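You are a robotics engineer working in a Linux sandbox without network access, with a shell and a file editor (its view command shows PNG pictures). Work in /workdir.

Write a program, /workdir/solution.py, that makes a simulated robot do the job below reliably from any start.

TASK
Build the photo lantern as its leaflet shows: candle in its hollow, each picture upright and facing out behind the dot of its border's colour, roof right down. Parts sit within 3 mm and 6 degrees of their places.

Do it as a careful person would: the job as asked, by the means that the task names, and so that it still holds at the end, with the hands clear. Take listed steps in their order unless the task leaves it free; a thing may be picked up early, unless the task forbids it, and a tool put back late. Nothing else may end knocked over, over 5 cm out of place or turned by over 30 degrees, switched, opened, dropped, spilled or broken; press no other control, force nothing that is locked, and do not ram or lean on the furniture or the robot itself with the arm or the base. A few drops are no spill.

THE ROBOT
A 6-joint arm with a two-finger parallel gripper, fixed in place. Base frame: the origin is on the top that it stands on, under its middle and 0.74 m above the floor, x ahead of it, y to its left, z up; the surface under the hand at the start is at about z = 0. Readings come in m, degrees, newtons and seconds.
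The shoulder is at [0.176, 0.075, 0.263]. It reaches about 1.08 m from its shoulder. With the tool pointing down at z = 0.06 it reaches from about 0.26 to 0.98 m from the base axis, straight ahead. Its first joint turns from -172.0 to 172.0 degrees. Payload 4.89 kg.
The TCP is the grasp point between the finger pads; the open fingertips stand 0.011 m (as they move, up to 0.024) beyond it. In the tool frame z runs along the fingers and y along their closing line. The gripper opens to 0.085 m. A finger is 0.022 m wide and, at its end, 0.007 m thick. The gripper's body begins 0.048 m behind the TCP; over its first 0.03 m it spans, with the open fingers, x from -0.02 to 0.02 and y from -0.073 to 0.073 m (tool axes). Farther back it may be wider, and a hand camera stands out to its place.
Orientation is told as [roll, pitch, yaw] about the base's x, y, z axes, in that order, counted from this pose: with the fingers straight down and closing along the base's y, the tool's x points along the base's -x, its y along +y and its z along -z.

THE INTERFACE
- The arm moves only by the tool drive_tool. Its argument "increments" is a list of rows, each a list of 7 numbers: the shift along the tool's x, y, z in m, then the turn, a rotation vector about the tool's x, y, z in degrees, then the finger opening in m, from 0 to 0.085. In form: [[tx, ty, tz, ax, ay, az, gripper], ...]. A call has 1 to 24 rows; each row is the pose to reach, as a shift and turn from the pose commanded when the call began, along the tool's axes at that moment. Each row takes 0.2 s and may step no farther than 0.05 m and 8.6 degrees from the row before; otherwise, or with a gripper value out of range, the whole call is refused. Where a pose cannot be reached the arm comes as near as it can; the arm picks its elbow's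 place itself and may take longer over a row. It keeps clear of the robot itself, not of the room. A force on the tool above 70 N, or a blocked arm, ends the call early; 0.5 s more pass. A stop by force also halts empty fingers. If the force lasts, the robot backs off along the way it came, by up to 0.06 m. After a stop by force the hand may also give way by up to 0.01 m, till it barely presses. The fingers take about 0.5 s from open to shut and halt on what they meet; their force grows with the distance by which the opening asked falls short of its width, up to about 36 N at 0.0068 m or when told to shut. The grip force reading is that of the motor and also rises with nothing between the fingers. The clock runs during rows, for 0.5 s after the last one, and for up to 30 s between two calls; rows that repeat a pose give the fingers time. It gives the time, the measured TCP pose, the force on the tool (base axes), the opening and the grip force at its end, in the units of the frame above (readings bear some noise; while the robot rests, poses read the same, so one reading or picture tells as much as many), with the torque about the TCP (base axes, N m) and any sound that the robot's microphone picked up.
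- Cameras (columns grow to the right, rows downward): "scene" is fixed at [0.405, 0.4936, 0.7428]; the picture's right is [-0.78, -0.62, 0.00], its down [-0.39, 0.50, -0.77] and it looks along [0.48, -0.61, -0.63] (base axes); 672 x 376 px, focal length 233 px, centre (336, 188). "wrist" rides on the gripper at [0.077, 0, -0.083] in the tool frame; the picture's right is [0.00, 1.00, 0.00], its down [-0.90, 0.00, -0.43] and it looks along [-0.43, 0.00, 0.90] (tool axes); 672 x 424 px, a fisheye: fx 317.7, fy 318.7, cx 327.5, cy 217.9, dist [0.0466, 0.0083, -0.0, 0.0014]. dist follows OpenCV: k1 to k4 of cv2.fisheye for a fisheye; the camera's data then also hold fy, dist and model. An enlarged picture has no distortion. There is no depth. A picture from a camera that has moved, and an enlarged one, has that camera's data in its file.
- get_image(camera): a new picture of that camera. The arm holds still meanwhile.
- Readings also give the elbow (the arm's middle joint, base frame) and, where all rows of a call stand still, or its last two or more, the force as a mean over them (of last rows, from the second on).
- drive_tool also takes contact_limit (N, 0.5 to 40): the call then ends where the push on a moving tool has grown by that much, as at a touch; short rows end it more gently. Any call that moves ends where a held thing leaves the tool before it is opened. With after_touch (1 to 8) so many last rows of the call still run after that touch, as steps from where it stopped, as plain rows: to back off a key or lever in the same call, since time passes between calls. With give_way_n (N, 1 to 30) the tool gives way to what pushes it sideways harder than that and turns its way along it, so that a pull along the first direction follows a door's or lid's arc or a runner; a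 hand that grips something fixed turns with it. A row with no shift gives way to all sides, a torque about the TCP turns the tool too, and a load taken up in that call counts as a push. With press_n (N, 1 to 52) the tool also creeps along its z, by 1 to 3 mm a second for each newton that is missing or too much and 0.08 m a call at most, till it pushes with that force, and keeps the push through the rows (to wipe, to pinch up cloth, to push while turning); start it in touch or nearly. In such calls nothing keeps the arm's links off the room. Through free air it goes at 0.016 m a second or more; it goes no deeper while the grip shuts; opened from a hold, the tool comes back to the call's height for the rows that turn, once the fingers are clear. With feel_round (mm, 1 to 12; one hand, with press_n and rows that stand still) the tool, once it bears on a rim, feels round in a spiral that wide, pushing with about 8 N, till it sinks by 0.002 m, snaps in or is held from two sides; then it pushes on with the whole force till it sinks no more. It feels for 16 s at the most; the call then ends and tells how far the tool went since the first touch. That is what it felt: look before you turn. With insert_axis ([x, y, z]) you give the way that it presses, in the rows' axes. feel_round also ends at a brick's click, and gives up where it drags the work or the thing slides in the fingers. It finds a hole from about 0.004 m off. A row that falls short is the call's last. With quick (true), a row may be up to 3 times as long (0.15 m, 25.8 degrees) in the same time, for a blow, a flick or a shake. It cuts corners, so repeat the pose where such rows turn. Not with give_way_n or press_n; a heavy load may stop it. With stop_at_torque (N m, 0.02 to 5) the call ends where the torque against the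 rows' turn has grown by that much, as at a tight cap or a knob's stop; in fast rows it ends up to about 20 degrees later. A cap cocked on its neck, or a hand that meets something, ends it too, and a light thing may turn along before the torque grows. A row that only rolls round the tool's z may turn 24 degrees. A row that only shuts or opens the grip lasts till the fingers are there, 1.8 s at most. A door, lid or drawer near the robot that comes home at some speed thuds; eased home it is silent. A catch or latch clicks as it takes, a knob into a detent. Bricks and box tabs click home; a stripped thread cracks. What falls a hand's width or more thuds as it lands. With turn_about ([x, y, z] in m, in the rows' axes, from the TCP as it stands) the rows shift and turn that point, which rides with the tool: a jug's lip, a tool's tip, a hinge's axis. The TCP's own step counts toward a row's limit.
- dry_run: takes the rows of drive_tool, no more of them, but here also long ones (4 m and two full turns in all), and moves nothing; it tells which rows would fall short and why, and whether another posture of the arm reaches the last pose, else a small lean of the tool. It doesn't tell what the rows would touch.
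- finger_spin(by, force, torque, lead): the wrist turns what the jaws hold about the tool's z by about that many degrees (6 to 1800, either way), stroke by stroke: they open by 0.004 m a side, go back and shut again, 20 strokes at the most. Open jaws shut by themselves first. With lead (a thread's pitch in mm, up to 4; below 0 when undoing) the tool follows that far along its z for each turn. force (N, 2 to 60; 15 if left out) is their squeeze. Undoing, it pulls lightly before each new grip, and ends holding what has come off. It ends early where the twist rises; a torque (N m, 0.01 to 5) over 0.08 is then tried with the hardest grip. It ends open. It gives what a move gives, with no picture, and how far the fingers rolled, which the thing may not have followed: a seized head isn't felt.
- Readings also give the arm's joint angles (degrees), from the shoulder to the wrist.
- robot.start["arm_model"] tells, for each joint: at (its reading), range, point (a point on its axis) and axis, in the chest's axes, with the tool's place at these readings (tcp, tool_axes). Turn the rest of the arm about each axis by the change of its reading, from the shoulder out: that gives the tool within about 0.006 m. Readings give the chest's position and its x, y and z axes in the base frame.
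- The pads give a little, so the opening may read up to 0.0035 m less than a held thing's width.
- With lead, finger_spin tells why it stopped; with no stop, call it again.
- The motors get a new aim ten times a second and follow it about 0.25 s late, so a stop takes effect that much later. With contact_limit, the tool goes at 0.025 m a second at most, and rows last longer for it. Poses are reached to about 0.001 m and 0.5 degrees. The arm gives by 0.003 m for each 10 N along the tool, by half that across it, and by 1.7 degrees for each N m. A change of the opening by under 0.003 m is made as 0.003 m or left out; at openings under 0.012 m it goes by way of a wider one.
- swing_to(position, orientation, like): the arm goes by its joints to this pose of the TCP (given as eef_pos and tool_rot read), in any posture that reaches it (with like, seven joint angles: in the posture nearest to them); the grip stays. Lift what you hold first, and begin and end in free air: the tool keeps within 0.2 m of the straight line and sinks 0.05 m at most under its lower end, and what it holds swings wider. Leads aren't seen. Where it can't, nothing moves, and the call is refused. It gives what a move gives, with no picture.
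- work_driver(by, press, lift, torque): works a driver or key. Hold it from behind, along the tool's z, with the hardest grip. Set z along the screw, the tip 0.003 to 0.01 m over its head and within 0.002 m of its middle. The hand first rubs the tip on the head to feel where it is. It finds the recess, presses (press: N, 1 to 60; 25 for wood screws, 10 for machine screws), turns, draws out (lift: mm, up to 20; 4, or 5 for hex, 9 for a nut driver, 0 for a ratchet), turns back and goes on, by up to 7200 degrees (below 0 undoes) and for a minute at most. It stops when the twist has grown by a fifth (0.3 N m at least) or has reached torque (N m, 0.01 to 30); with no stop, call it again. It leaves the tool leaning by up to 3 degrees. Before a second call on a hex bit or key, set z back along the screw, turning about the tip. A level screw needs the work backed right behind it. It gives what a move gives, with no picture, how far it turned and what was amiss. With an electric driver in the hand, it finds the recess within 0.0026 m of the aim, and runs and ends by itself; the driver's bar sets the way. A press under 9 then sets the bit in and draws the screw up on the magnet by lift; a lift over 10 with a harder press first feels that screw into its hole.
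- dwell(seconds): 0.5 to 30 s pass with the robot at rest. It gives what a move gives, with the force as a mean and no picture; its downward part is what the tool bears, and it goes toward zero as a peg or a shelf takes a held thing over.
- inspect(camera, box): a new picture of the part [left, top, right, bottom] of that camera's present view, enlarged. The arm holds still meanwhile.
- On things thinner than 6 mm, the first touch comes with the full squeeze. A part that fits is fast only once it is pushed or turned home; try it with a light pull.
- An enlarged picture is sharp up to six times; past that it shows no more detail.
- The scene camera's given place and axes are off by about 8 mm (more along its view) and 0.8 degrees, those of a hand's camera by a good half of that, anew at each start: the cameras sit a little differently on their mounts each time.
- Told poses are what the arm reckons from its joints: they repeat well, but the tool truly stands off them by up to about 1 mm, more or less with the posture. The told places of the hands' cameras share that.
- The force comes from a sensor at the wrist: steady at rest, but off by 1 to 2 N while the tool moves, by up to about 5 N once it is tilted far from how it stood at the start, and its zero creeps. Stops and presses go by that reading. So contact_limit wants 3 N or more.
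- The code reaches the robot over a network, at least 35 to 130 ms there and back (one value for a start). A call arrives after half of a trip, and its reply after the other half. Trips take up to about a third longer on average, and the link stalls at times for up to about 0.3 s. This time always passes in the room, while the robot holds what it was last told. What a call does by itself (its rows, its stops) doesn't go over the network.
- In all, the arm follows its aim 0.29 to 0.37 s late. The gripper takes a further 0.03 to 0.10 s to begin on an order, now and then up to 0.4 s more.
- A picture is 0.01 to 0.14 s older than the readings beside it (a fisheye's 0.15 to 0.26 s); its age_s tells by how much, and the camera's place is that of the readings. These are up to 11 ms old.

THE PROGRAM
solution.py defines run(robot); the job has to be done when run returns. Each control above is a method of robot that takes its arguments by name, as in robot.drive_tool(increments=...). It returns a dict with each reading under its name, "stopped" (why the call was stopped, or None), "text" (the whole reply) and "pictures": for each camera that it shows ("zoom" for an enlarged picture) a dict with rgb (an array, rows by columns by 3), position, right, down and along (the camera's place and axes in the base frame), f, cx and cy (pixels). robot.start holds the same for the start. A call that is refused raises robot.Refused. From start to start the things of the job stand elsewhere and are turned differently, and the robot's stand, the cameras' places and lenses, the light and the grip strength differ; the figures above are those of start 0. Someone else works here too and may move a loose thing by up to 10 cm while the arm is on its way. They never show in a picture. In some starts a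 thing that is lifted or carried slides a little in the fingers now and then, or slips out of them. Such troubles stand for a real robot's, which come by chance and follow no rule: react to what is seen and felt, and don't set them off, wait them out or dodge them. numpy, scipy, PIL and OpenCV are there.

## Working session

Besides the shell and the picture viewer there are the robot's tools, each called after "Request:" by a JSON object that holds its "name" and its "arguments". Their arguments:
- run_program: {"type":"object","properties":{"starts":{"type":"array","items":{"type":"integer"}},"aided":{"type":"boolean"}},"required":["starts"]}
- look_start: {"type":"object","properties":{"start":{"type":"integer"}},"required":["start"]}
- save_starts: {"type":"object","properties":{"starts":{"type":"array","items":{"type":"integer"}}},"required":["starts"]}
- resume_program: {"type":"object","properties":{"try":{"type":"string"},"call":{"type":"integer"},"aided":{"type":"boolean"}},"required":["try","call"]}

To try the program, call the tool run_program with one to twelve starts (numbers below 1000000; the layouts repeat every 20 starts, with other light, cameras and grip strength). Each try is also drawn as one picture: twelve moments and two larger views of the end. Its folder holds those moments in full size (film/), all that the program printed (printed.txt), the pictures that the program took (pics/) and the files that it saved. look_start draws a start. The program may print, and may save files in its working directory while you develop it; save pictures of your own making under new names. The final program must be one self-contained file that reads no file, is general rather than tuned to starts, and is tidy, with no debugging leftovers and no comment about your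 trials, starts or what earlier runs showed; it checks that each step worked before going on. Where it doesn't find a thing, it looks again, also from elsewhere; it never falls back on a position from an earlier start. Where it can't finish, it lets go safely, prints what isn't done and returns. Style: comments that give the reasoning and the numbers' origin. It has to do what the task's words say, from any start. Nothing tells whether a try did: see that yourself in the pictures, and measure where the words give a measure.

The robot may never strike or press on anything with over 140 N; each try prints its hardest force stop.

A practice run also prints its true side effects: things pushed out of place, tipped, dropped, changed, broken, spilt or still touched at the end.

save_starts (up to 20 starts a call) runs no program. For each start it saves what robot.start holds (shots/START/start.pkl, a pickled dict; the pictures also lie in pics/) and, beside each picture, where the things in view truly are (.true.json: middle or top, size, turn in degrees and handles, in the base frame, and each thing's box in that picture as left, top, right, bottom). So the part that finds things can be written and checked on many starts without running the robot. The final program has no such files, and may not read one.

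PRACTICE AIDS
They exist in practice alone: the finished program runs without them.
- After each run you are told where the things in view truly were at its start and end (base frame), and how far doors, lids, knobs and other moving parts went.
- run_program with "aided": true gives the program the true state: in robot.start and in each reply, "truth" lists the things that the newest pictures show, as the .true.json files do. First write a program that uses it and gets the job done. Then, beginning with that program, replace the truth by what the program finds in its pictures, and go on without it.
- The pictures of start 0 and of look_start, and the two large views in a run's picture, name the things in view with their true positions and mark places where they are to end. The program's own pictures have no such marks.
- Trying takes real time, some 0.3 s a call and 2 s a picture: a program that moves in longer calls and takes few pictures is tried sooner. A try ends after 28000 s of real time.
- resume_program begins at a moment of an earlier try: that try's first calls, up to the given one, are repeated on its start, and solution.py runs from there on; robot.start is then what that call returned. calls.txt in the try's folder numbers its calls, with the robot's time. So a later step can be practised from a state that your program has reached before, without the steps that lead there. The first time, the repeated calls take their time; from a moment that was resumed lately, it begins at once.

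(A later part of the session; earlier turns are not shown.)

```bash
cd /workdir; ls; ls src dev bak; wc -l src/*; cat dev/mk.sh; cat src/10_geom.py src/20_shapes.py
```

```text
bak
dev
pics
runs
shots
solution.py
src
start0
view
bak:
solution_049.py
src_021
src_025
src_032
src_036
src_042
src_046
src_047

dev:
debug.py
drop.sh
e1.py
e2.py
e3.py
ed.py
g1.py
g2.py
g3.py
g4.py
held.pkl
lg.sh
lib.py
lib0.py
m.py
mem.py
mk.sh
mont.py
mounts.pkl
pnp.pkl
s1.py
s10.py
s11.py
s12.py
s12b.py
s13.py
s14.py
s15.py
s2.py
s3.py
s4.py
s5.py
s6.py
s7.py
s8.py
s9.py
st.sh
sum.sh
t1.py
t10.py
t11.py
t12.py
t2.py
t3.py
t4.py
t5.py
t6.py
t7.py
t8.py
t9.py
truths.py
vis0.py
x1.py
x2.py
x3.py
x4.py
x_exp.py
x_lib.py
xdrop.py
xleaf.py
xreach.py
xroof.py

src:
10_geom.py
20_shapes.py
30_view.py
35_paint.py
40_arm.py
50_camera.py
60_parts.py
70_look.py
80_build.py
   93 src/10_geom.py
  195 src/20_shapes.py
  160 src/30_view.py
  229 src/35_paint.py
  138 src/40_arm.py
   53 src/50_camera.py
  185 src/60_parts.py
  395 src/70_look.py
  388 src/80_build.py
 1836 total
#!/bin/bash
# mk.sh [final] | [x file] [resume rundir call]
cd /workdir; cat src/[1-8]*.py > solution.py
if [ "$1" != final ]; then
  cat dev/debug.py >> solution.py
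  if [ "$1" = x ]; then cat $2 >> solution.py; shift; shift; fi
  if [ "$1" = resume ]; then python3 - $2 $3 <<'P'
import sys,base64
s=open('solution.py').read()
open('solution.py','w').write(s.replace('#RESUME#','_RESUME=(%s,%r)'%(sys.argv[2],base64.b64encode(open('runs/%s/state%s.pkl'%tuple(sys.argv[1:]),'rb').read()))))
P
  fi
fi
python3 -c "import ast;ast.parse(open('solution.py').read())"; wc -l solution.py
import functools
import itertools
from collections import namedtuple

import cv2
import numpy as np
from scipy.optimize import least_squares
from scipy.spatial.transform import Rotation

MM = 0.001


class Trouble(Exception):
    """A step went wrong in a way that another attempt may mend."""


# ---------------------------------------------------------------------------------------------
# Poses are 4 x 4 matrices in metres; turns are rotation vectors in degrees.
# ---------------------------------------------------------------------------------------------

def shift(x=0.0, y=0.0, z=0.0):
    T = np.eye(4)
    T[:3, 3] = x, y, z
    return T


def turn(x=0.0, y=0.0, z=0.0):
    T = np.eye(4)
    T[:3, :3] = Rotation.from_rotvec([x, y, z], degrees=True).as_matrix()
    return T


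def from_steps(steps):
    """Pose (or stack of poses) from six numbers each: a shift in mm and a turn in degrees."""
    steps = np.asarray(steps, float)
    T = np.zeros(steps.shape[:-1] + (4, 4))
    T[..., :3, :3] = Rotation.from_rotvec(steps[..., 3:], degrees=True).as_matrix()
    T[..., :3, 3] = steps[..., :3] * MM
    T[..., 3, 3] = 1
    return T


def to_steps(T):
    return np.r_[T[:3, 3] / MM, Rotation.from_matrix(T[:3, :3]).as_rotvec(degrees=True)]


def between(A, B):
    """Pose B in the axes of pose A."""
    return np.linalg.inv(A) @ B


def carry(T, points):
    return np.asarray(points, float) @ T[:3, :3].T + T[:3, 3]


def carry_all(poses, points):
    """The points at each of a stack of poses."""
    return points @ poses[:, :3, :3].transpose(0, 2, 1) + poses[:, None, :3, 3]


def heading(T):
    """Direction of a pose's x axis, seen from above, in degrees."""
    return np.degrees(np.arctan2(T[1, 0], T[0, 0]))


def lean(T):
    """Angle between a pose's z axis and the vertical, in degrees."""
    return np.degrees(np.arccos(np.clip(T[2, 2], -1, 1)))


def upright(T):
    return shift(*T[:3, 3]) @ turn(z=heading(T))


def at_height(T, z):
    return shift(z=z - T[2, 3]) @ T


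def wrap(angle, period=360.0):
    return (angle + period / 2) % period - period / 2


def norm(v, axis=None):
    return np.linalg.norm(v, axis=axis)


DOWN = turn(y=180)      # the tool's axes when its told orientation is [0, 0, 0]


def hand_down(x, y, z, yaw):
    return shift(x, y, z) @ turn(z=yaw) @ DOWN


# ---------------------------------------------------------------------------------------------
# The kit, as measured in enlarged pictures (mm in the shapes, m in the constants).
# ---------------------------------------------------------------------------------------------

class Shape:
    """A part as the cameras see it: points on its edges, and convex solids that hide things."""

    def __init__(self):
        self.points, self.tangents = np.zeros((0, 3)), np.zeros((0, 3))
        self.normals, self.offsets = np.zeros((0, 3)), np.zeros(0)      # the solids' faces
        self.firsts = []        # where each solid's faces begin

    def add(self, points, tangents):
        self.points = np.vstack([self.points, points * MM])
        self.tangents = np.vstack([self.tangents, tangents])

    def solid(self, normals, offsets):
        self.firsts.append(len(self.offsets))
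        self.normals, self.offsets = np.vstack([self.normals, normals]), np.r_[self.offsets, offsets * MM]

    def line(self, a, b, count):
        a, b = np.array(a, float), np.array(b, float)
        along = (np.arange(count)[:, None] + 0.75) / (count + 0.5)      # keeps off the corners
        self.add(a + (b - a) * along, np.tile((b - a) / norm(b - a), (count, 1)))

    def square(self, x, y, z, half, count):
        corners = [(x + i * half, y + j * half, z) for i, j in CORNERS]
        for a, b in zip(corners, corners[1:] + corners[:1]):
            self.line(a, b, count)

    def circle(self, x, y, z, radius, count):
        a = np.arange(count) * 2 * np.pi / count
        c, s, zero = np.cos(a), np.sin(a), np.zeros(count)
        self.add(np.c_[x + radius * c, y + radius * s, z + zero], np.c_[-s, c, zero])

    def box(self, low, high, counts=(0, 0, 0)):
        """A solid box, with so many points on each of its edges along x, y and z."""
        low, high = np.minimum(low, high).astype(float), np.maximum(low, high).astype(float)
        self.solid(np.vstack([np.eye(3), -np.eye(3)]), np.r_[high, -low])
        for axis, count in enumerate(counts):
            for a in itertools.product(*zip(low, high)):
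                if count and a[axis] == low[axis]:
                    self.line(a, np.where(np.arange(3) == axis, high, a), count)

    def cylinder(self, radius, bottom, top):
        a = np.arange(16) * np.pi / 8
        normals = np.vstack([np.c_[np.cos(a), np.sin(a), 0 * a], [[0, 0, 1], [0, 0, -1]]])
        self.solid(normals, np.r_[np.full(16, radius * 0.98), top, -bottom])

    def hides(self, pose, eye, points, margin):
        """Which points lie behind this shape, grown by the margin, as seen from the eye."""
        local = np.linalg.inv(pose)
        eye = carry(local, eye)
        speed = self.normals @ (carry(local, points) - eye).T + 1e-12
        reach = (self.offsets + margin - self.normals @ eye)[:, None] / speed
        enter = np.maximum.reduceat(np.where(speed < 0, reach, 0), self.firsts)
        leave = np.minimum.reduceat(np.where(speed > 0, reach, 1), self.firsts)
        return (enter < np.minimum(leave, 1)).any(0)

    def distance(self, pose, points):
        """How far the nearest of the points is from this shape, at the least."""
        beyond = self.normals @ carry(np.linalg.inv(pose), points).T - self.offsets[:, None]
        return np.maximum.reduceat(beyond, self.firsts).min(initial=np.inf)


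CORNERS = [(1, 1), (-1, 1), (-1, -1), (1, -1)]
MAT_Z = 0.009           # top of the work mat
BASE_TOP = 0.035
RACK_TOP = 0.023
PITCH = 0.040           # the posts' holes, from the base's middle along both axes
HOLLOW_DEPTH = 0.006
POST_BODY, TENON = 0.100, 0.011
PANE_HEIGHT = 0.098
MAX_SLIDE = 26          # mm; a part that slides farther has left the pads


def base_shape():
    """Origin in the middle of the top face."""
    s = Shape()
    s.box((-62, -62, -26), (62, 62, -1.5))      # a little low, so as not to hide what stands on it
    s.square(0, 0, 0, 62, 24)
    s.circle(0, 0, 0, 19.5, 24)
    for i, j in CORNERS:
        s.square(40 * i, 40 * j, 0, 4.76, 4)
        s.circle(26.25 * (i + j), 26.25 * (j - i), 0, 6.45, 12)
    return s


def post_shape():
    """Origin in the lower shoulder: four bars with 3.5 mm grooves between, 9 mm tenons."""
    s = Shape()
    for i, j in CORNERS:
        s.box((1.75 * i, 1.75 * j, 0), (7 * i, 7 * j, 100), (3, 3, 0))
        for x, y in (7, 7), (7, 1.75), (1.75, 7):
            s.line((x * i, y * j, 0), (x * i, y * j, 100), 16)
    s.box((-3.5, -3.5, 0), (3.5, 3.5, 100))
    for bottom, top in (-11, 0), (100, 111):
        s.box((-4.2, -4.2, bottom), (4.2, 4.2, top))
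    for z in -10.4, 110.4:          # the tenons' edges are rounded by about 1 mm
        s.square(0, 0, z, 4.4, 3)
    return s


def pane_shape():
    """Origin in the middle of the lower edge; the picture faces +y."""
    s = Shape()
    s.box((-36, -1.5, 0), (36, 1.5, 98), (12, 6, 14))
    for y, side in itertools.product((-1.5, 1.5), (-1, 1)):     # the border's inner edge, on both faces
        s.line((25.3 * side, y, 8.5), (25.3 * side, y, 89.5), 12)
        s.line((-25.3, y, 49 + 40.5 * side), (25.3, y, 49 + 40.5 * side), 8)
    return s


def candle_shape():
    s = Shape()
    s.cylinder(19, 0, 15.5)     # 16 mm high, less half of its bevel
    s.cylinder(4, 16, 35)
    s.circle(0, 0, 0, 19, 40)
    s.circle(0, 0, 15.5, 18.9, 40)
    return s


def roof_shape():
    """Origin in the middle of the underside: a slab, a low pyramid and a knob with a lip."""
    s = Shape()
    s.box((-54, -54, 0), (54, 54, 13.5), (24, 24, 4))
    s.cylinder(14, 13.5, 60)
    s.cylinder(16, 60, 64)
    s.circle(0, 0, 36, 14, 32)
    s.circle(0, 0, 64, 16, 32)
    return s


def block(half_x, half_y, bottom, top, counts=(8, 4, 0)):
    s = Shape()
    s.box((-half_x, -half_y, bottom), (half_x, half_y, top), counts)
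    return s


PAD_HALF = 0.011        # half a finger's width


def fingertip(opening):
    """How far the fingertips stand beyond the TCP: 11 mm when open, 24 mm when shut."""
    return 0.024 - 0.013 * (opening / 0.085) ** 2.3


@functools.lru_cache
def hand_shape(opening, camera=False):
    """The gripper in the tool's axes: pads, links and body; if asked, with the camera on its stalk."""
    s = Shape()
    gap, tip = opening / 2 / MM, fingertip(opening) / MM
    boxes = [((-20, -45, -92), (20, 45, -48)), ((-38, -45, -200), (38, 45, -92)), ((-57, -22, -120), (-38, 22, -78))]
    boxes += [((60, -20, -110), (100, 20, -76)), ((38, -20, -125), (75, 20, -95))] * camera
    for side in 1, -1:
        boxes += [((-11, side * gap, tip - 40), (11, side * (gap + 8), tip)),
                  ((-14, side * (gap + 5), tip - 45), (14, side * (gap + 20), tip - 18)),
                  ((-20, side * (gap + 5), tip - 65), (20, side * min(75, gap + 42), tip - 42)),
                  ((-20, side * (gap + 5), -90), (20, side * 75, tip - 65))]
    for low, high in boxes:
        s.box(low, high, (2, 2, 3))
        s.add(np.array(list(itertools.product(*zip(low, high)))), np.zeros((8, 3)))
    return s


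def wrist_points(tool):
    """Points along the three wrist housings, from the arm's model: the first joint's axis is at
    x = 0.06, and the last two axes cross 0.242 m behind the TCP, 0.134 m left of the forearm."""
    last = carry(tool, [0, 0, -0.242])
    out = last[:2] - [0.06, 0]
    angle = np.arctan2(out[1], out[0]) - np.arcsin(min(1, 0.134 / norm(out)))
    left = np.array([-np.sin(angle), np.cos(angle), 0])
    back = np.cross(left, tool[:3, 2])
    middle = last + 0.1 * back / max(norm(back), 0.1)
    return np.vstack([np.linspace(last, middle, 3), np.linspace(middle, middle - 0.127 * left, 3)])


WRIST_RADIUS = 0.06
BASE, POST, PANE, CANDLE, ROOF = base_shape(), post_shape(), pane_shape(), candle_shape(), roof_shape()
RACK = block(27, 14, -14, -0.5)     # the stretch of the rack that is round one post
STAND = block(47.5, 14, 0, 16)
PLATE = block(151, 216, 67, 102, (0, 0, 0))     # the arm's foot, in the base frame; it overhangs the mat
MAT_HALF = np.array([0.38, 0.17])
# (shape, pose) in the mat's axes, with y toward the leaflet: the mat, the table, the leaflet that
# leans back by 27 degrees from just beyond the mat, the wall behind it, and whatever may rise
# beyond the table's two ends.
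WALL = block(2000, 500, 0, 2000, (0, 0, 0))
LEAFLET, LEAFLET_POSE = block(340, 150, 0, 300, (0, 0, 0)), shift(y=0.185) @ turn(x=-27) @ shift(y=0.15)
SURROUNDINGS = [(block(380, 170, 0, 9, (0, 0, 0)), shift()),
                (block(2000, 2000, -500, 0, (0, 0, 0)), shift()),
                (LEAFLET, LEAFLET_POSE),
                (WALL, shift(y=0.39 + 0.5)),
                (WALL, turn(z=90) @ shift(y=0.6 + 0.5)),
                (WALL, turn(z=-90) @ shift(y=0.6 + 0.5))]
VIEWING_AREA = np.array([[-0.42, -0.4], [0.42, 0.24]])      # where the hand can spin clear of the walls
```

```bash
cd /workdir; cat src/30_view.py src/35_paint.py
```

```text
# ---------------------------------------------------------------------------------------------
# Pictures, and fitting a shape's edges to them.
# ---------------------------------------------------------------------------------------------

class View:
    """A picture with its camera's pose, and the (shape, pose) pairs that may block the view."""

    def __init__(self, picture, pose, blockers=(), tool=None):
        self.rgb = picture["rgb"].astype(np.float32)
        self.pose, self.eye, self.tool = pose, pose[:3, 3], tool
        self.blockers = list(blockers)
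        self.focal = np.array([picture["f"], picture.get("fy", picture["f"])], float)
        self.centre = np.array([picture["cx"], picture["cy"]], float)
        self.dist = picture["dist"] if picture.get("model") == "fisheye" else None
        self.size = np.array(self.rgb.shape[1::-1])

    def project(self, points):
        v = (np.asarray(points) - self.eye) @ self.pose[:3, :3]
        if self.dist is None:
            return self.centre + self.focal * v[..., :2] / np.maximum(v[..., 2:], 1e-4)
        r = np.hypot(v[..., 0], v[..., 1]) + 1e-12
        angle = np.arctan2(r, v[..., 2])
        bent = angle * np.polyval([*self.dist[::-1], 1], angle ** 2)
        return self.centre + self.focal * v[..., :2] * (bent / r)[..., None]

    def scale(self, points):
        """Pixels for each metre across the view at these points."""
        v = (np.asarray(points) - self.eye) @ self.pose[:3, :3]
        return self.focal[0] / (np.maximum(v[..., 2], 1e-4) if self.dist is None else norm(v, -1))

    def shows(self, points, others=(), margin=1.0 * MM):
        uv = self.project(points)
        seen = ((uv > 4) & (uv < self.size - 5)).all(-1)
        for some in np.array_split(np.flatnonzero(seen), len(points) // 2000 + 1):      # in lots, to spare memory
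            for shape, pose in self.blockers + list(others):
                seen[some] &= ~shape.hides(pose, self.eye, points[some], margin)
        return seen

    def outline(self, shape, pose, others=()):
        """The shape's edge points that can be seen: their numbers, pixels and unit normals."""
        points = carry(pose, shape.points)
        uv = self.project(points)
        along = self.project(points + 1e-4 * shape.tangents @ pose[:3, :3].T) - uv
        length = norm(along, 1) + 1e-12
        seen = self.shows(points, others) & ~shape.hides(pose, self.eye, points, -0.03 * MM)
        seen &= length > 0.15e-4 * self.scale(points)       # not edges that point at the camera
        return np.flatnonzero(seen), uv[seen], (along[:, ::-1] * [1, -1] / length[:, None])[seen]


def sample(image, uv):
    """Bilinear look-up at pixel positions of any array shape."""
    flat = uv.reshape(-1, 2).astype(np.float32)
    rows = -(-len(flat) // 4096)            # remap wants a grid with sides under 32767
    grid = np.resize(flat, (rows, min(len(flat), 4096), 2))
    got = cv2.remap(image, grid, None, cv2.INTER_LINEAR, borderMode=cv2.BORDER_REPLICATE)
    return got.reshape(-1, *image.shape[2:])[:len(flat)].reshape(uv.shape[:-1] + image.shape[2:])


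EDGE_CONTRAST = 9.0     # colour step over two pixels (of 255) that stands clear of the grain


def nearest_edges(view, uv, normals, reach):
    """Offset in pixels along each normal to the best colour step, and whether there is one."""
    steps = np.arange(-np.ceil(reach) - 2, np.ceil(reach) + 2.1, 0.5)
    tangents = normals[:, ::-1] * [1, -1]
    line = uv[:, None] + normals[:, None] * steps[:, None]
    profile = np.mean([sample(view.rgb, line + k * tangents[:, None]) for k in (-2, -1, 0, 1, 2)], 0)
    change, steps = norm(profile[:, 4:] - profile[:, :-4], 2), steps[2:-2]
    left, middle, right = change[:, :-4], change[:, 2:-2], change[:, 4:]
    peak = (middle >= change[:, 1:-3]) & (middle >= change[:, 3:-1]) & (middle > EDGE_CONTRAST)
    merit = peak * np.sqrt(middle) * np.exp(-0.5 * (steps[2:-2] / reach) ** 2)
    pick = np.arange(len(uv)), merit.argmax(1)
    bend = np.minimum(left[pick] - 2 * middle[pick] + right[pick], -1e-6)
    return steps[2:-2][pick[1]] + np.clip(0.5 * (left[pick] - right[pick]) / bend, -0.5, 0.5), peak[pick]


def nudged(guess, axes, steps):
    """The guess, moved by steps (mm and degrees) along and about the given axes."""
    return axes @ from_steps(steps) @ between(axes, guess)


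def fit(view, shape, guess, spread, others=(), axes=None, reach=1.5 * MM):
    """Moves the guess till the shape's edges lie on the picture's edges.

    spread: how far the guess may be off, in mm and degrees, in its own axes or those given.
    Returns the pose and the share of the visible edge points that have an edge within a pixel,
    or within the 0.15 mm to which the shapes are right.
    """
    axes = guess if axes is None else axes
    spread = np.maximum(spread, 1e-3)
    x, share = np.zeros(6), 0.0
    for stage in 1, 0.6, 0.35, 0.2, 0.1, 0.1:
        pose = nudged(guess, axes, x)
        index, uv, normals = view.outline(shape, pose, others)
        if len(index) < 12:
            return guess, 0.0
        scale = view.scale(pose[:3, 3])
        close = max(1.0, 0.15 * MM * scale)
        pixels = max(1.5 * close, stage * reach * scale)
        offset, ok = nearest_edges(view, uv, normals, pixels)
        share = np.mean(ok & (abs(offset) < close))
        points, goal = shape.points[index[ok]], ((uv * normals).sum(1) + offset)[ok]

        def misses(x):
            uv = view.project(carry(nudged(guess, axes, x), points))
            return ((uv * normals[ok]).sum(1) - goal) / (pixels / 4)

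        for _ in range(4):      # Gauss-Newton with Cauchy weights, held by the guess's spread
            r = misses(x)
            J = np.array([misses(x + 1e-3 * e) - r for e in np.eye(6)]).T / 1e-3
            JW = J.T / (1 + r ** 2) / 4         # neighbouring points share much of their error
            x = x - np.linalg.solve(JW @ J + np.diag(spread ** -2.0), JW @ r + x / spread ** 2)
    return nudged(guess, axes, x), share


def candidates(views, shape, guesses, limits, others=(), axes=None, coarse=1.0):
    """Tries every step within the limits (mm and degrees) for how strong the views' edges are under
    the shape's. Returns the first guess and the four best poses, and how far off they may still be."""
    # Steps of `coarse` mm, or of the turn that moves the farthest point so far; a few thousand at most.
    pivot = guesses[0] if axes is None else axes
    lever = norm(carry(between(pivot, guesses[0]), shape.points) * [1, 1, limits[3] + limits[4] > 0], 1).max()
    steps = np.repeat([1.0, np.degrees(MM / lever)], 3)
    while np.prod(2 * (limits // (steps * coarse)) + 1) > 8000:
        coarse *= 1.15
    ticks = [np.arange(-(limit // step), limit // step + 1) * step for limit, step in zip(limits, steps * coarse)]
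    moves = np.stack(np.meshgrid(*ticks), -1).reshape(-1, 6)
    poses = np.array([nudged(guess, guess if axes is None else axes, moves) for guess in guesses])
    merits = np.zeros(poses.shape[:2])
    for view in views:
        width = max(1.0, 0.45 * coarse * MM * view.scale(guesses[0][:3, 3]))
        soft = cv2.GaussianBlur(view.rgb, (0, 0), 0.7 * width)
        for guess, tried, merit in zip(guesses, poses, merits):
            index, _, normals = view.outline(shape, guess, others)
            if len(index) >= 12:
                uv = view.project(carry_all(tried, shape.points[index]))
                change = norm(sample(soft, uv + width * normals) - sample(soft, uv - width * normals), -1)
                merit += (change / (change + 2 * EDGE_CONTRAST)).mean(1)
    return [guesses[0], *poses.reshape(-1, 4, 4)[np.argsort(-merits, None)[:4]]], 1.2 * coarse * MM


def match(view, shape, guesses, limits, spread, others=(), axes=None):
    """Like fit, from as far off as the limits."""
    starts, reach = candidates([view], shape, guesses, limits, others, axes)
    return max((fit(view, shape, start, spread, others, axes, reach) for start in starts), key=lambda f: f[1])


def disagreement(view, shape, seen, pose):
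    """How far the shape's points at this pose are, in the picture, from where it was seen (mm)."""
    gap = view.project(carry(pose, shape.points)) - view.project(carry(seen, shape.points))
    return gap.ravel() / view.scale(seen[:3, 3]) / MM


def triangulate(fits, shape):
    """The pose that best suits (view, pose, share) fits, each of which is vague in depth."""
    def misses(x):
        return np.concatenate([share ** 2 * disagreement(view, shape, seen, first @ from_steps(x))
                               for view, seen, share in fits])

    first = fits[0][1]
    return first @ from_steps(least_squares(misses, np.zeros(6), loss="soft_l1").x)

# ---------------------------------------------------------------------------------------------
# Finding things by their colours.
# ---------------------------------------------------------------------------------------------

# A colour is told by logarithms that shade and exposure hardly change, each relative to the mat:
# brightness, red/green, blue/green and, as the sum of those two, pinkness. The limits lie halfway
# between the kit's colours and those of the mat and the wood, which has about (0.25, -0.35, -0.1).
ANY = (-9, 9)
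PAINTS = {
    "mat": ((-0.8, 0.25), (-0.06, 0.05), (-0.05, 0.07), ANY),
    "white": ((0.1, 9), (-0.02, 0.16), (-0.2, 0.05), ANY),
    "green": (ANY, (-9, -0.12), (-9, -0.25), ANY),
    "blue": (ANY, (-9, 0.05), (0.13, 9), ANY),
    "orange": (ANY, (0.4, 9), (-9, -0.38), ANY),
    "red": (ANY, (0.48, 9), (-0.33, 9), ANY),
    "brown": ((-9, -0.85), (0.15, 0.45), (-0.42, -0.1), ANY),       # a post's shaded sides
    "lit brown": ((-9, -0.35), (0.15, 0.45), (-0.42, -0.1), (0, 9)),
    "wood": (ANY, (0.15, 0.5), (-0.7, -0.28), (-9, 0)),     # its tenons
    "teal": ((-9, -0.4), (-9, -0.2), (-0.15, 0.15), ANY),
    "yellow": ((-0.7, 9), (0.0, 0.36), (-9, -0.47), ANY),
    "plain": (ANY, (0.03, 0.24), (-0.3, -0.03), ANY),       # a pane's back
    "hole": ((-9, -0.1), (-0.1, 0.3), (-0.35, 0.15), ANY),
}
SOFTNESS = 0.06, 0.025, 0.025, 0.025        # about the grain in those figures
WHITE_TONE = np.array([0.25, 0.09, -0.08])
SIDE_COLOURS = ["green", "blue", "orange", "red"]   # the leaflet's dots, anticlockwise from +x


def tones(rgb):
    logs = np.log(rgb + 12)         # the 12 calms the grain in the darkest parts
    return np.stack([logs.mean(-1), logs[..., 0] - logs[..., 1], logs[..., 2] - logs[..., 1]], -1)


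def likeness(tone, paint):
    """From 0 to 1: how well tones, relative to the mat, suit a paint."""
    bright, red, blue = np.moveaxis(np.float32(tone), -1, 0)
    return np.prod([0.5 + 0.5 * np.tanh(np.minimum(figure - low, high - figure) / (2 * softness))
                    for figure, (low, high), softness in zip((bright, red, blue, red + blue), PAINTS[paint], SOFTNESS)], 0)


def plane(middle, radius, step, z):
    ticks = np.arange(-radius, radius + step / 2, step)
    x, y = np.meshgrid(middle[0] + ticks, middle[1] + ticks, indexing="ij")
    return np.stack([x, y, np.full_like(x, z)], -1)


def mat_tone(view, near):
    """The mat is the bluest of the large bright areas round a point on it."""
    points = plane(near, 0.2, 0.005, MAT_Z).reshape(-1, 3)
    points = points[view.shows(points)]
    if len(points) < 100:
        return None
    tone = tones(sample(view.rgb, view.project(points)))
    tone = tone[tone[:, 0] > np.quantile(tone[:, 0], 0.2)]
    blueness = tone[:, 2] - tone[:, 1]
    return np.median(tone[blueness > np.quantile(blueness, 0.7)], 0)


def against_mat(views, near):
    """(view, tones relative to the mat) for those views that show the mat round this point."""
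    mats = [mat_tone(view, near) for view in views]
    return [(view, tones(view.rgb) - mat) for view, mat in zip(views, mats) if mat is not None]


def against_white(view):
    """The same where the mat's place isn't known yet; good for small spots on white alone. Each is
    compared with what surrounds it, and doubled, since blur thins out a spot of three pixels."""
    round_it = cv2.morphologyEx(cv2.blur(view.rgb, (2, 2)), cv2.MORPH_CLOSE, np.ones((17, 17)))
    return [(view, (tones(view.rgb) - tones(round_it)) * [1, 2, 2] + WHITE_TONE)]


def ring(radius, z, count=8):
    a = np.arange(count) * 2 * np.pi / count
    return np.c_[radius * np.cos(a), radius * np.sin(a), np.full(count, z)]


def frame(half, z):
    return np.array([(half * i, half * j, z) for i in (-1, -0.5, 0, 0.5, 1) for j in (-1, -0.5, 0, 0.5, 1)
                     if max(abs(i), abs(j)) == 1])


# Marks say where a part shows which paint: (paint, weight, points in mm). A weight below 0 is for
# places just beside the part, so that a larger patch of the same colour doesn't pass for it.
BASE_MARKS = [(colour, 0.2, [dot]) for colour, dot in zip(SIDE_COLOURS, ring(52.5, 0, 4))] + [
    ("hole", 0.2, [(40 * i, 40 * j, 0) for i, j in CORNERS]),
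    ("hole", -0.3, [(a * i, b * j, 0) for i, j in CORNERS for a, b in ((52, 22), (22, 52))])]
CANDLE_MARKS = [("white", 1, ring(13, 16)), ("white", -1, ring(27, 8))]
FLAME = [(0, 0, z) for z in (22, 26, 30)]
FALLEN_CANDLE_MARKS = [("white", 0.5, ring(13, 16)), ("white", -0.4, ring(27, 8)), ("yellow", 0.8, FLAME),
                       ("yellow", -0.8, ring(11, 16))]
ROOF_MARKS = [("teal", 0.7, frame(47, 15)), ("teal", -0.7, frame(63, 8)), ("yellow", 0.3, ring(8, 65))]
POST_MARKS = [("brown", 1, [(0, 0, z) for z in range(10, 100, 16)]),
              ("brown", -1, np.vstack([ring(18, z, 4) for z in (26, 74)]))]
FALLEN_POST_MARKS = [("lit brown", 1, np.vstack([ring(4, z, 3) for z in range(8, 100, 14)])),
                     ("lit brown", -0.7, np.vstack([ring(12, z, 8) for z in (10, 50, 90)])),
                     ("wood", 0.25, [(0, 0, z) for z in (-9, -3, 103, 109)])]


def pane_marks(colour):
    """For a pane in its stand, which hides the foot."""
    border = [(x, 0, 96) for x in range(-30, 31, 10)] + [(x, 0, z) for x in (-33, 33) for z in (32, 48, 64, 80)]
    beside = [(x, 0, z) for x in (-46, 46) for z in (64, 96)]
    return [(colour, 1, border), (colour, -0.7, beside)]


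def fallen_pane_marks(colour):
    def outline(half_x, half_z):
        return [(x * half_x, 0, 49 + y * half_z) for x, y, _ in frame(1, 0)]

    return [(colour, 1, outline(31.5, 45)), (colour, -0.7, outline(41, 54))]


def squareness(view, pose, paint, others):
    """A pane's foot has its corners cut off by 2 mm. How much more paint the corners of its top
    have than those of its foot: above 0 if this pose is the right way up, below 0 if not."""
    _, front, height = between(pose, view.pose)[:3, 3] / MM
    ends = []
    for z, beyond in (97.5, height > 98), (0.5, height < 0):
        face = 1.5 * np.sign(front) * (-1 if beyond else 1)     # the one that makes the outline there
        corners = carry(pose, np.array([(x, face, z) for x in (-35.5, 35.5)]) * MM)
        ends.append(np.where(view.shows(corners, others, 0), sample(paint, view.project(corners)), 0.5).mean())
    return ends[0] - ends[1]


def slid_pane(view, guess, paint):
    """A held pane is seen edge on, so only the ends of its colour tell how it sits in the pads: the
    near lower corner, and the far upper one or else the inlet, where its top runs in between the pads.
    Returns the pose that suits them best, and how clear the fainter end is, from 0 to 1."""
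    moves = np.array([(0, 0, z, 0, a, 0) for z in np.arange(-MAX_SLIDE, 6, 0.5) for a in np.arange(-5, 5.1, 0.2)])
    poses = between(view.tool, nudged(guess, guess @ shift(z=PANE_HEIGHT - 0.01), moves))
    out = np.arange(-5.75, 6, 0.5)      # mm, from inside an end to beyond it
    diagonal = np.c_[np.sign(between(guess, view.pose)[0, 3]) * (36 + out), 0 * out, -49 - out] * MM
    top, along = carry_all(poses, np.array([[0, 0, PANE_HEIGHT]])), poses[:, None, :3, 0]

    def end(points, image):
        return sample(image, view.project(carry(view.tool, points))) @ -np.sign(out) * 2 / len(out)

    # Between the fingers only a sliver shows. It counts for the far corner, but not for the inlet.
    across = np.ones((1, int(MM * view.scale(view.tool[:3, 3])) * 2 + 1))
    lower = end(carry_all(poses, [0, 0, PANE_HEIGHT / 2] + diagonal), paint)
    upper = end(carry_all(poses, [0, 0, PANE_HEIGHT / 2] - diagonal), cv2.dilate(paint, across))
    inlet = end(top + along * ((PAD_HALF - top) / along)[..., :1] - np.outer(out * MM, [0, 0, 1]),
                cv2.morphologyEx(paint, cv2.MORPH_OPEN, across))
    upper = np.maximum(upper, 0.7 * inlet)      # the corner is the more exact
    best = np.argmax(lower + upper - 0.02 * moves[:, 4] ** 2 - 0.0004 * moves[:, 2] ** 2)   # it slides rather than turns
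    return view.tool @ poses[best], min(lower[best], upper[best])


class Survey:
    """Several views laid over each other on level planes, where only real things coincide."""

    def __init__(self, views, middle, radius, step):
        self.views, self.middle, self.radius, self.step = views, middle, radius, step
        self.samples = {}

    def layer(self, paint, z):
        """How much each point of the plane at this height looks like the paint, over all views."""
        if z not in self.samples:
            points = plane(self.middle, self.radius, self.step, z)
            self.samples[z] = [(np.float16(sample(np.float32(tone), view.project(points))),
                                view.shows(points.reshape(-1, 3)).reshape(points.shape[:2]))
                               for view, tone in self.views]
        total = sum(likeness(tone, paint) * seen for tone, seen in self.samples[z])
        return total / np.maximum(sum(seen for _, seen in self.samples[z]), min(len(self.views), 1.5))

    def search(self, marks, rest, headings, count=1, z_step=MM):
        """The best (score, pose) pairs for a part that rests so, turned to any of the headings."""
        groups = [(paint, weight / len(points), carry(rest, np.array(points) * MM)) for paint, weight, points in marks]
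        spots = [(paint, weight, p[:2], round(p[2] / z_step) * z_step) for paint, weight, points in groups for p in points]
        pad = int(max(norm(xy) for _, _, xy, _ in spots) / self.step) + 2
        layers = {key: np.pad(self.layer(*key), pad) for key in {(paint, z) for paint, _, _, z in spots}}
        size = len(plane(self.middle, self.radius, self.step, 0))
        scores = np.zeros((len(headings), size, size), np.float32)
        for score, angle in zip(scores, headings):
            R = turn(z=angle)[:2, :2]
            for paint, weight, xy, z in spots:
                i, j = pad + np.round(R @ xy / self.step).astype(int)
                score += weight * layers[paint, z][i:i + size, j:j + size]
        best, found = scores.max(0), []
        for _ in range(count):
            i, j = np.unravel_index(best.argmax(), best.shape)
            x, y = self.middle[:2] - self.radius + np.array([i, j]) * self.step
            found.append((float(best[i, j]), shift(x, y) @ turn(z=headings[scores[:, i, j].argmax()]) @ rest))
            cv2.circle(best, (int(j), int(i)), int(0.03 / self.step), -1, -1)
        return found

    def mat_pose(self):
        """The largest patch of mat: x runs along it, y toward the side with the leaflet's white."""
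        mask = cv2.morphologyEx(np.uint8(self.layer("mat", MAT_Z) > 0.25), cv2.MORPH_OPEN, np.ones((3, 3)))
        labels = cv2.connectedComponents(cv2.dilate(mask, np.ones((7, 7))))[1] * mask
        patch = labels == np.bincount(labels[labels > 0], minlength=2).argmax()
        if patch.sum() * self.step ** 2 < 0.1:      # square metres, of its 0.26
            raise Trouble("the mat can't be made out")
        points = plane(self.middle, self.radius, self.step, 0)
        middle, size, angle = cv2.minAreaRect(np.float32(points[patch][:, :2]))
        pose = shift(*middle) @ turn(z=angle + 90 * (size[1] > size[0]))
        x, y, _ = np.moveaxis(carry(np.linalg.inv(pose), points), -1, 0)
        beside = (abs(x) < 0.2) & (abs(y) > 0.2) & (abs(y) < 0.3)
        return pose @ turn(z=0 if (self.layer("white", 0.06) * np.sign(y))[beside].sum() > 0 else 180)


def without(view, tone, things):
    """The tones with known things painted over as mat, so that they don't pass for another."""
    tone = tone.astype(np.float32)
    for shape, pose in things:
        hull = cv2.convexHull(np.int32(np.clip(view.project(carry(pose, shape.points)), -9999, 9999)))
        cv2.fillConvexPoly(tone, hull, (0, 0, 0))
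        cv2.polylines(tone, [hull], True, (0, 0, 0), int(4 * MM * view.scale(pose[:3, 3])) + 3)
    return view, tone


def home_in(views, marks, guess, middle):
    """Moves a pose in all six freedoms till the marks lie on their paints in every view: scatters
    poses round the best so far, ever more tightly and on ever sharper pictures."""
    random = np.random.default_rng(0)
    paints = [{paint: likeness(tone, paint) for paint, _, _ in marks} for _, tone in views]
    best = (guess @ shift(z=middle))[None]
    for size in 12, 10, 8, 6, 4, 3, 2, 1.5, 1, 0.7:     # mm and degrees
        poses = best[random.integers(len(best), size=2500)] @ from_steps(random.normal(0, size, (2500, 6)))
        score = 0
        for (view, _), maps in zip(views, paints):
            blur = (1 + 0.4 * size) * MM * view.scale(guess[:3, 3])
            soft = {paint: cv2.GaussianBlur(image, (0, 0), blur) for paint, image in maps.items()}
            for paint, weight, points in marks:
                uv = view.project(carry_all(poses, np.array(points) * MM - [0, 0, middle]))
                score = score + weight * sample(soft[paint], uv).mean(1)
        best = poses[np.argsort(-score)[:25]]
    return best[0] @ shift(z=-middle)
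```

```bash
cd /workdir; cat src/40_arm.py src/50_camera.py
```

```text
# ---------------------------------------------------------------------------------------------
# The arm.
# ---------------------------------------------------------------------------------------------

TRAVEL_Z = 0.30         # a held post, 111 mm long below the TCP, clears the 146 mm high lantern
ROW_SHIFT, ROW_TURN = 0.04, 8.0     # within the 0.05 m and 8.6 degrees allowed for a row
INNER_RADIUS = 0.28     # nearer to its own axis the arm meets itself
LATTICE = np.array([1, 1, 1, 0.5, 0.5, 0.5])    # the arm moves in whole mm and half degrees


def yaw_of(tool):
    """The tool's yaw, taken from its closing line, which stays level when the tool leans."""
    return np.degrees(np.arctan2(-tool[0, 1], tool[1, 1]))


def straightened(tool):
    """A hand that leans far is set straight for travelling, lest its wrist swing wide."""
    return tool if lean(tool) > 150 else hand_down(*tool[:3, 3], yaw_of(tool))


def sweep(start, goal, spin, count):
    """Poses from start to goal that turn by `spin` about the vertical and keep off the robot."""
    rest = to_steps(between(turn(z=spin) @ start, goal))[3:]
    inner = min(INNER_RADIUS, norm(start[:2, 3]), norm(goal[:2, 3]))
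    poses = []
    for t in np.arange(1, count + 1) / count:
        T = turn(z=spin * t) @ start @ turn(*rest * t)
        T[:3, 3] = (1 - t) * start[:3, 3] + t * goal[:3, 3]
        T[:2, 3] *= max(1, inner / norm(T[:2, 3]))
        poses.append(T)
    return poses


class Arm:
    """Moves are always reckoned from the measured pose, so that stops can't leave an offset."""

    def __init__(self, robot):
        self.robot, self.reading = robot, robot.start
        self.opening = 0.085

    @property
    def pose(self):
        T = shift(*self.reading["eef_pos"])
        T[:3, :3] = Rotation.from_euler("xyz", self.reading["tool_rot"], degrees=True).as_matrix()
        return T @ DOWN

    @property
    def width(self):
        return self.reading["grip_width"]

    def rows(self, poses):
        rows, last = [], np.zeros(3)
        for T in poses:
            step = to_steps(between(self.pose, T))
            other = step[3:] * (1 - 360 / max(norm(step[3:]), 1e-9))    # the same turn, the long way
            last = min(step[3:], other, key=lambda v: norm(v - last)) if norm(last) > 90 else step[3:]
            rows.append([float(x) for x in (*step[:3] * MM, *last, self.opening)])
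        return rows

    def drive(self, poses, **options):
        """Runs through the poses; returns why it was stopped, or None."""
        for first in range(0, len(poses), 20):      # 20 rows turn by less than half a turn
            self.reading = self.robot.drive_tool(increments=self.rows(poses[first:first + 20]), **options)
            if self.reading["stopped"]:
                return self.reading["stopped"]
        return None

    def fingers(self, opening):
        self.opening = opening
        self.drive([self.pose] * 3)

    def line(self, goal, step=ROW_SHIFT, **options):
        start = self.pose
        way = to_steps(between(start, goal))
        count = int(max(norm(way[:3]) * MM / step, norm(way[3:]) / ROW_TURN)) + 1
        poses = [start @ from_steps(way * k / count) for k in range(1, count + 1)]
        return self.drive(poses + [goal] * ("contact_limit" not in options), **options)

    def go(self, goal, step=ROW_SHIFT):
        """A straight move through free air."""
        self.expect(goal, self.line(goal, step))

    def expect(self, goal, stopped):
        miss = to_steps(between(self.pose, goal))
        if stopped or norm(miss[:3]) > 8 or norm(miss[3:]) > 3:
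            raise Trouble(f"the arm didn't get there ({stopped or 'it fell short'})")

    def settle(self, goal, point=(0, 0, 0)):
        """Takes out what is left of the way, so that a point that rides with the tool is true."""
        for _ in range(3):
            left = to_steps(between(self.pose, goal))
            spin = np.round(left[3:] / LATTICE[3:] * 0.85) * LATTICE[3:]
            aim = carry(between(self.pose, goal), point) - carry(turn(*spin), point)
            step = np.r_[np.round(aim / MM * 0.93), spin]
            if not step.any():
                return
            self.go(self.pose @ from_steps(step))

    def reaches(self, poses):
        return not self.robot.dry_run(increments=self.rows(poses)).get("would fall short")

    def spin_to(self, goal, then=()):
        """The turn about the vertical by which the wrist gets over the goal, down to it and on
        through further poses; the short way round if the last joint allows. None if neither does."""
        high = max(TRAVEL_Z, goal[2, 3])
        start, short = at_height(self.pose, high), wrap(yaw_of(goal) - yaw_of(self.pose))
        start, over = straightened(start), at_height(goal, high)
        for spin in short, short - np.copysign(360, short):
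            if self.reaches([start, *sweep(start, straightened(over), spin, 6), over, goal, *then]):
                return spin
        return None

    def rise(self, height=TRAVEL_Z):
        if self.pose[2, 3] < height - 0.01:
            self.go(at_height(self.pose, height))

    def swing(self, goal, spin):
        start = self.pose
        tilt = norm(to_steps(between(turn(z=spin) @ start, goal))[3:])
        count = int(max(norm((goal - start)[:3, 3]) / ROW_SHIFT, (abs(spin) + tilt) / ROW_TURN)) + 1
        self.expect(goal, self.drive(sweep(start, goal, spin, count) + [goal]))

    def travel(self, goal):
        """Up, across above everything, and down to the goal."""
        spin = self.spin_to(goal)
        if spin is None:
            raise Trouble("a pose is out of reach")
        self.rise()
        over = at_height(goal, max(TRAVEL_Z, goal[2, 3]))
        if lean(self.pose) <= 150:
            self.go(straightened(self.pose))
        self.swing(straightened(over), spin)
        if lean(over) <= 150:
            self.go(over)
        if goal[2, 3] < TRAVEL_Z:
            self.go(goal)


# ---------------------------------------------------------------------------------------------
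# The cameras.
# ---------------------------------------------------------------------------------------------

def told_pose(picture):
    u, _, v = np.linalg.svd(np.array([picture["right"], picture["down"], picture["along"]]).T)
    T = shift(*picture["position"])
    T[:3, :3] = u @ v           # the told axes are rounded
    return T


class Cameras:
    def __init__(self, robot, arm):
        self.robot, self.arm = robot, arm
        self.lens = robot.start["pictures"]["wrist"]
        # The wrist camera's place in the tool's axes as told: 25.5 degrees in toward the fingers.
        self.told_mount = shift(0.077, 0, -0.0835) @ turn(y=-25.5) @ turn(z=90)
        self.mount = self.told_mount

    def wrist_view(self, picture):
        # A picture's axes are told in finer steps than tool_rot, so the tool's turn is read there.
        tool = told_pose(picture) @ np.linalg.inv(self.told_mount)
        tool[:3, 3] = self.arm.pose[:3, 3]
        return View(picture, tool @ self.mount, [(hand_shape(self.arm.width), tool)], tool)

    def wide(self):
        return self.wrist_view(self.robot.get_image(camera="wrist")["pictures"]["wrist"])

    def close_up(self, point, half):
        """An enlarged wrist picture that reaches `half` metres to either side of the point."""
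        whole = View(self.lens, self.arm.pose @ self.mount)
        middle = np.clip(whole.project(point), 0, whole.size)
        pixels = max(30, half * whole.scale(point))
        box = np.clip([middle - pixels, middle + pixels], 0, whole.size).ravel()
        return self.wrist_view(self.robot.inspect(camera="wrist", box=[int(b) for b in box])["pictures"]["zoom"])

    def scene(self):
        picture = self.robot.get_image(camera="scene")["pictures"]["scene"]
        return View(picture, told_pose(picture))

    def learn_mount(self, sightings, base):
        """Finds the camera's true place on the hand from (view, base pose fitted in it) pairs.
        Returns the base's pose, and what is left of the views' disagreement, in mm."""
        def misses(x):
            mount, truth = from_steps(x[:6]) @ self.mount, base @ from_steps(x[6:])
            return np.concatenate([disagreement(view, BASE, seen, view.pose @ between(view.tool @ mount, truth))
                                   for view, seen in sightings])

        best = least_squares(misses, np.zeros(12))
        self.mount = from_steps(best.x[:6]) @ self.mount
        return upright(base @ from_steps(best.x[6:])), np.sqrt(np.mean(best.fun ** 2))
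```

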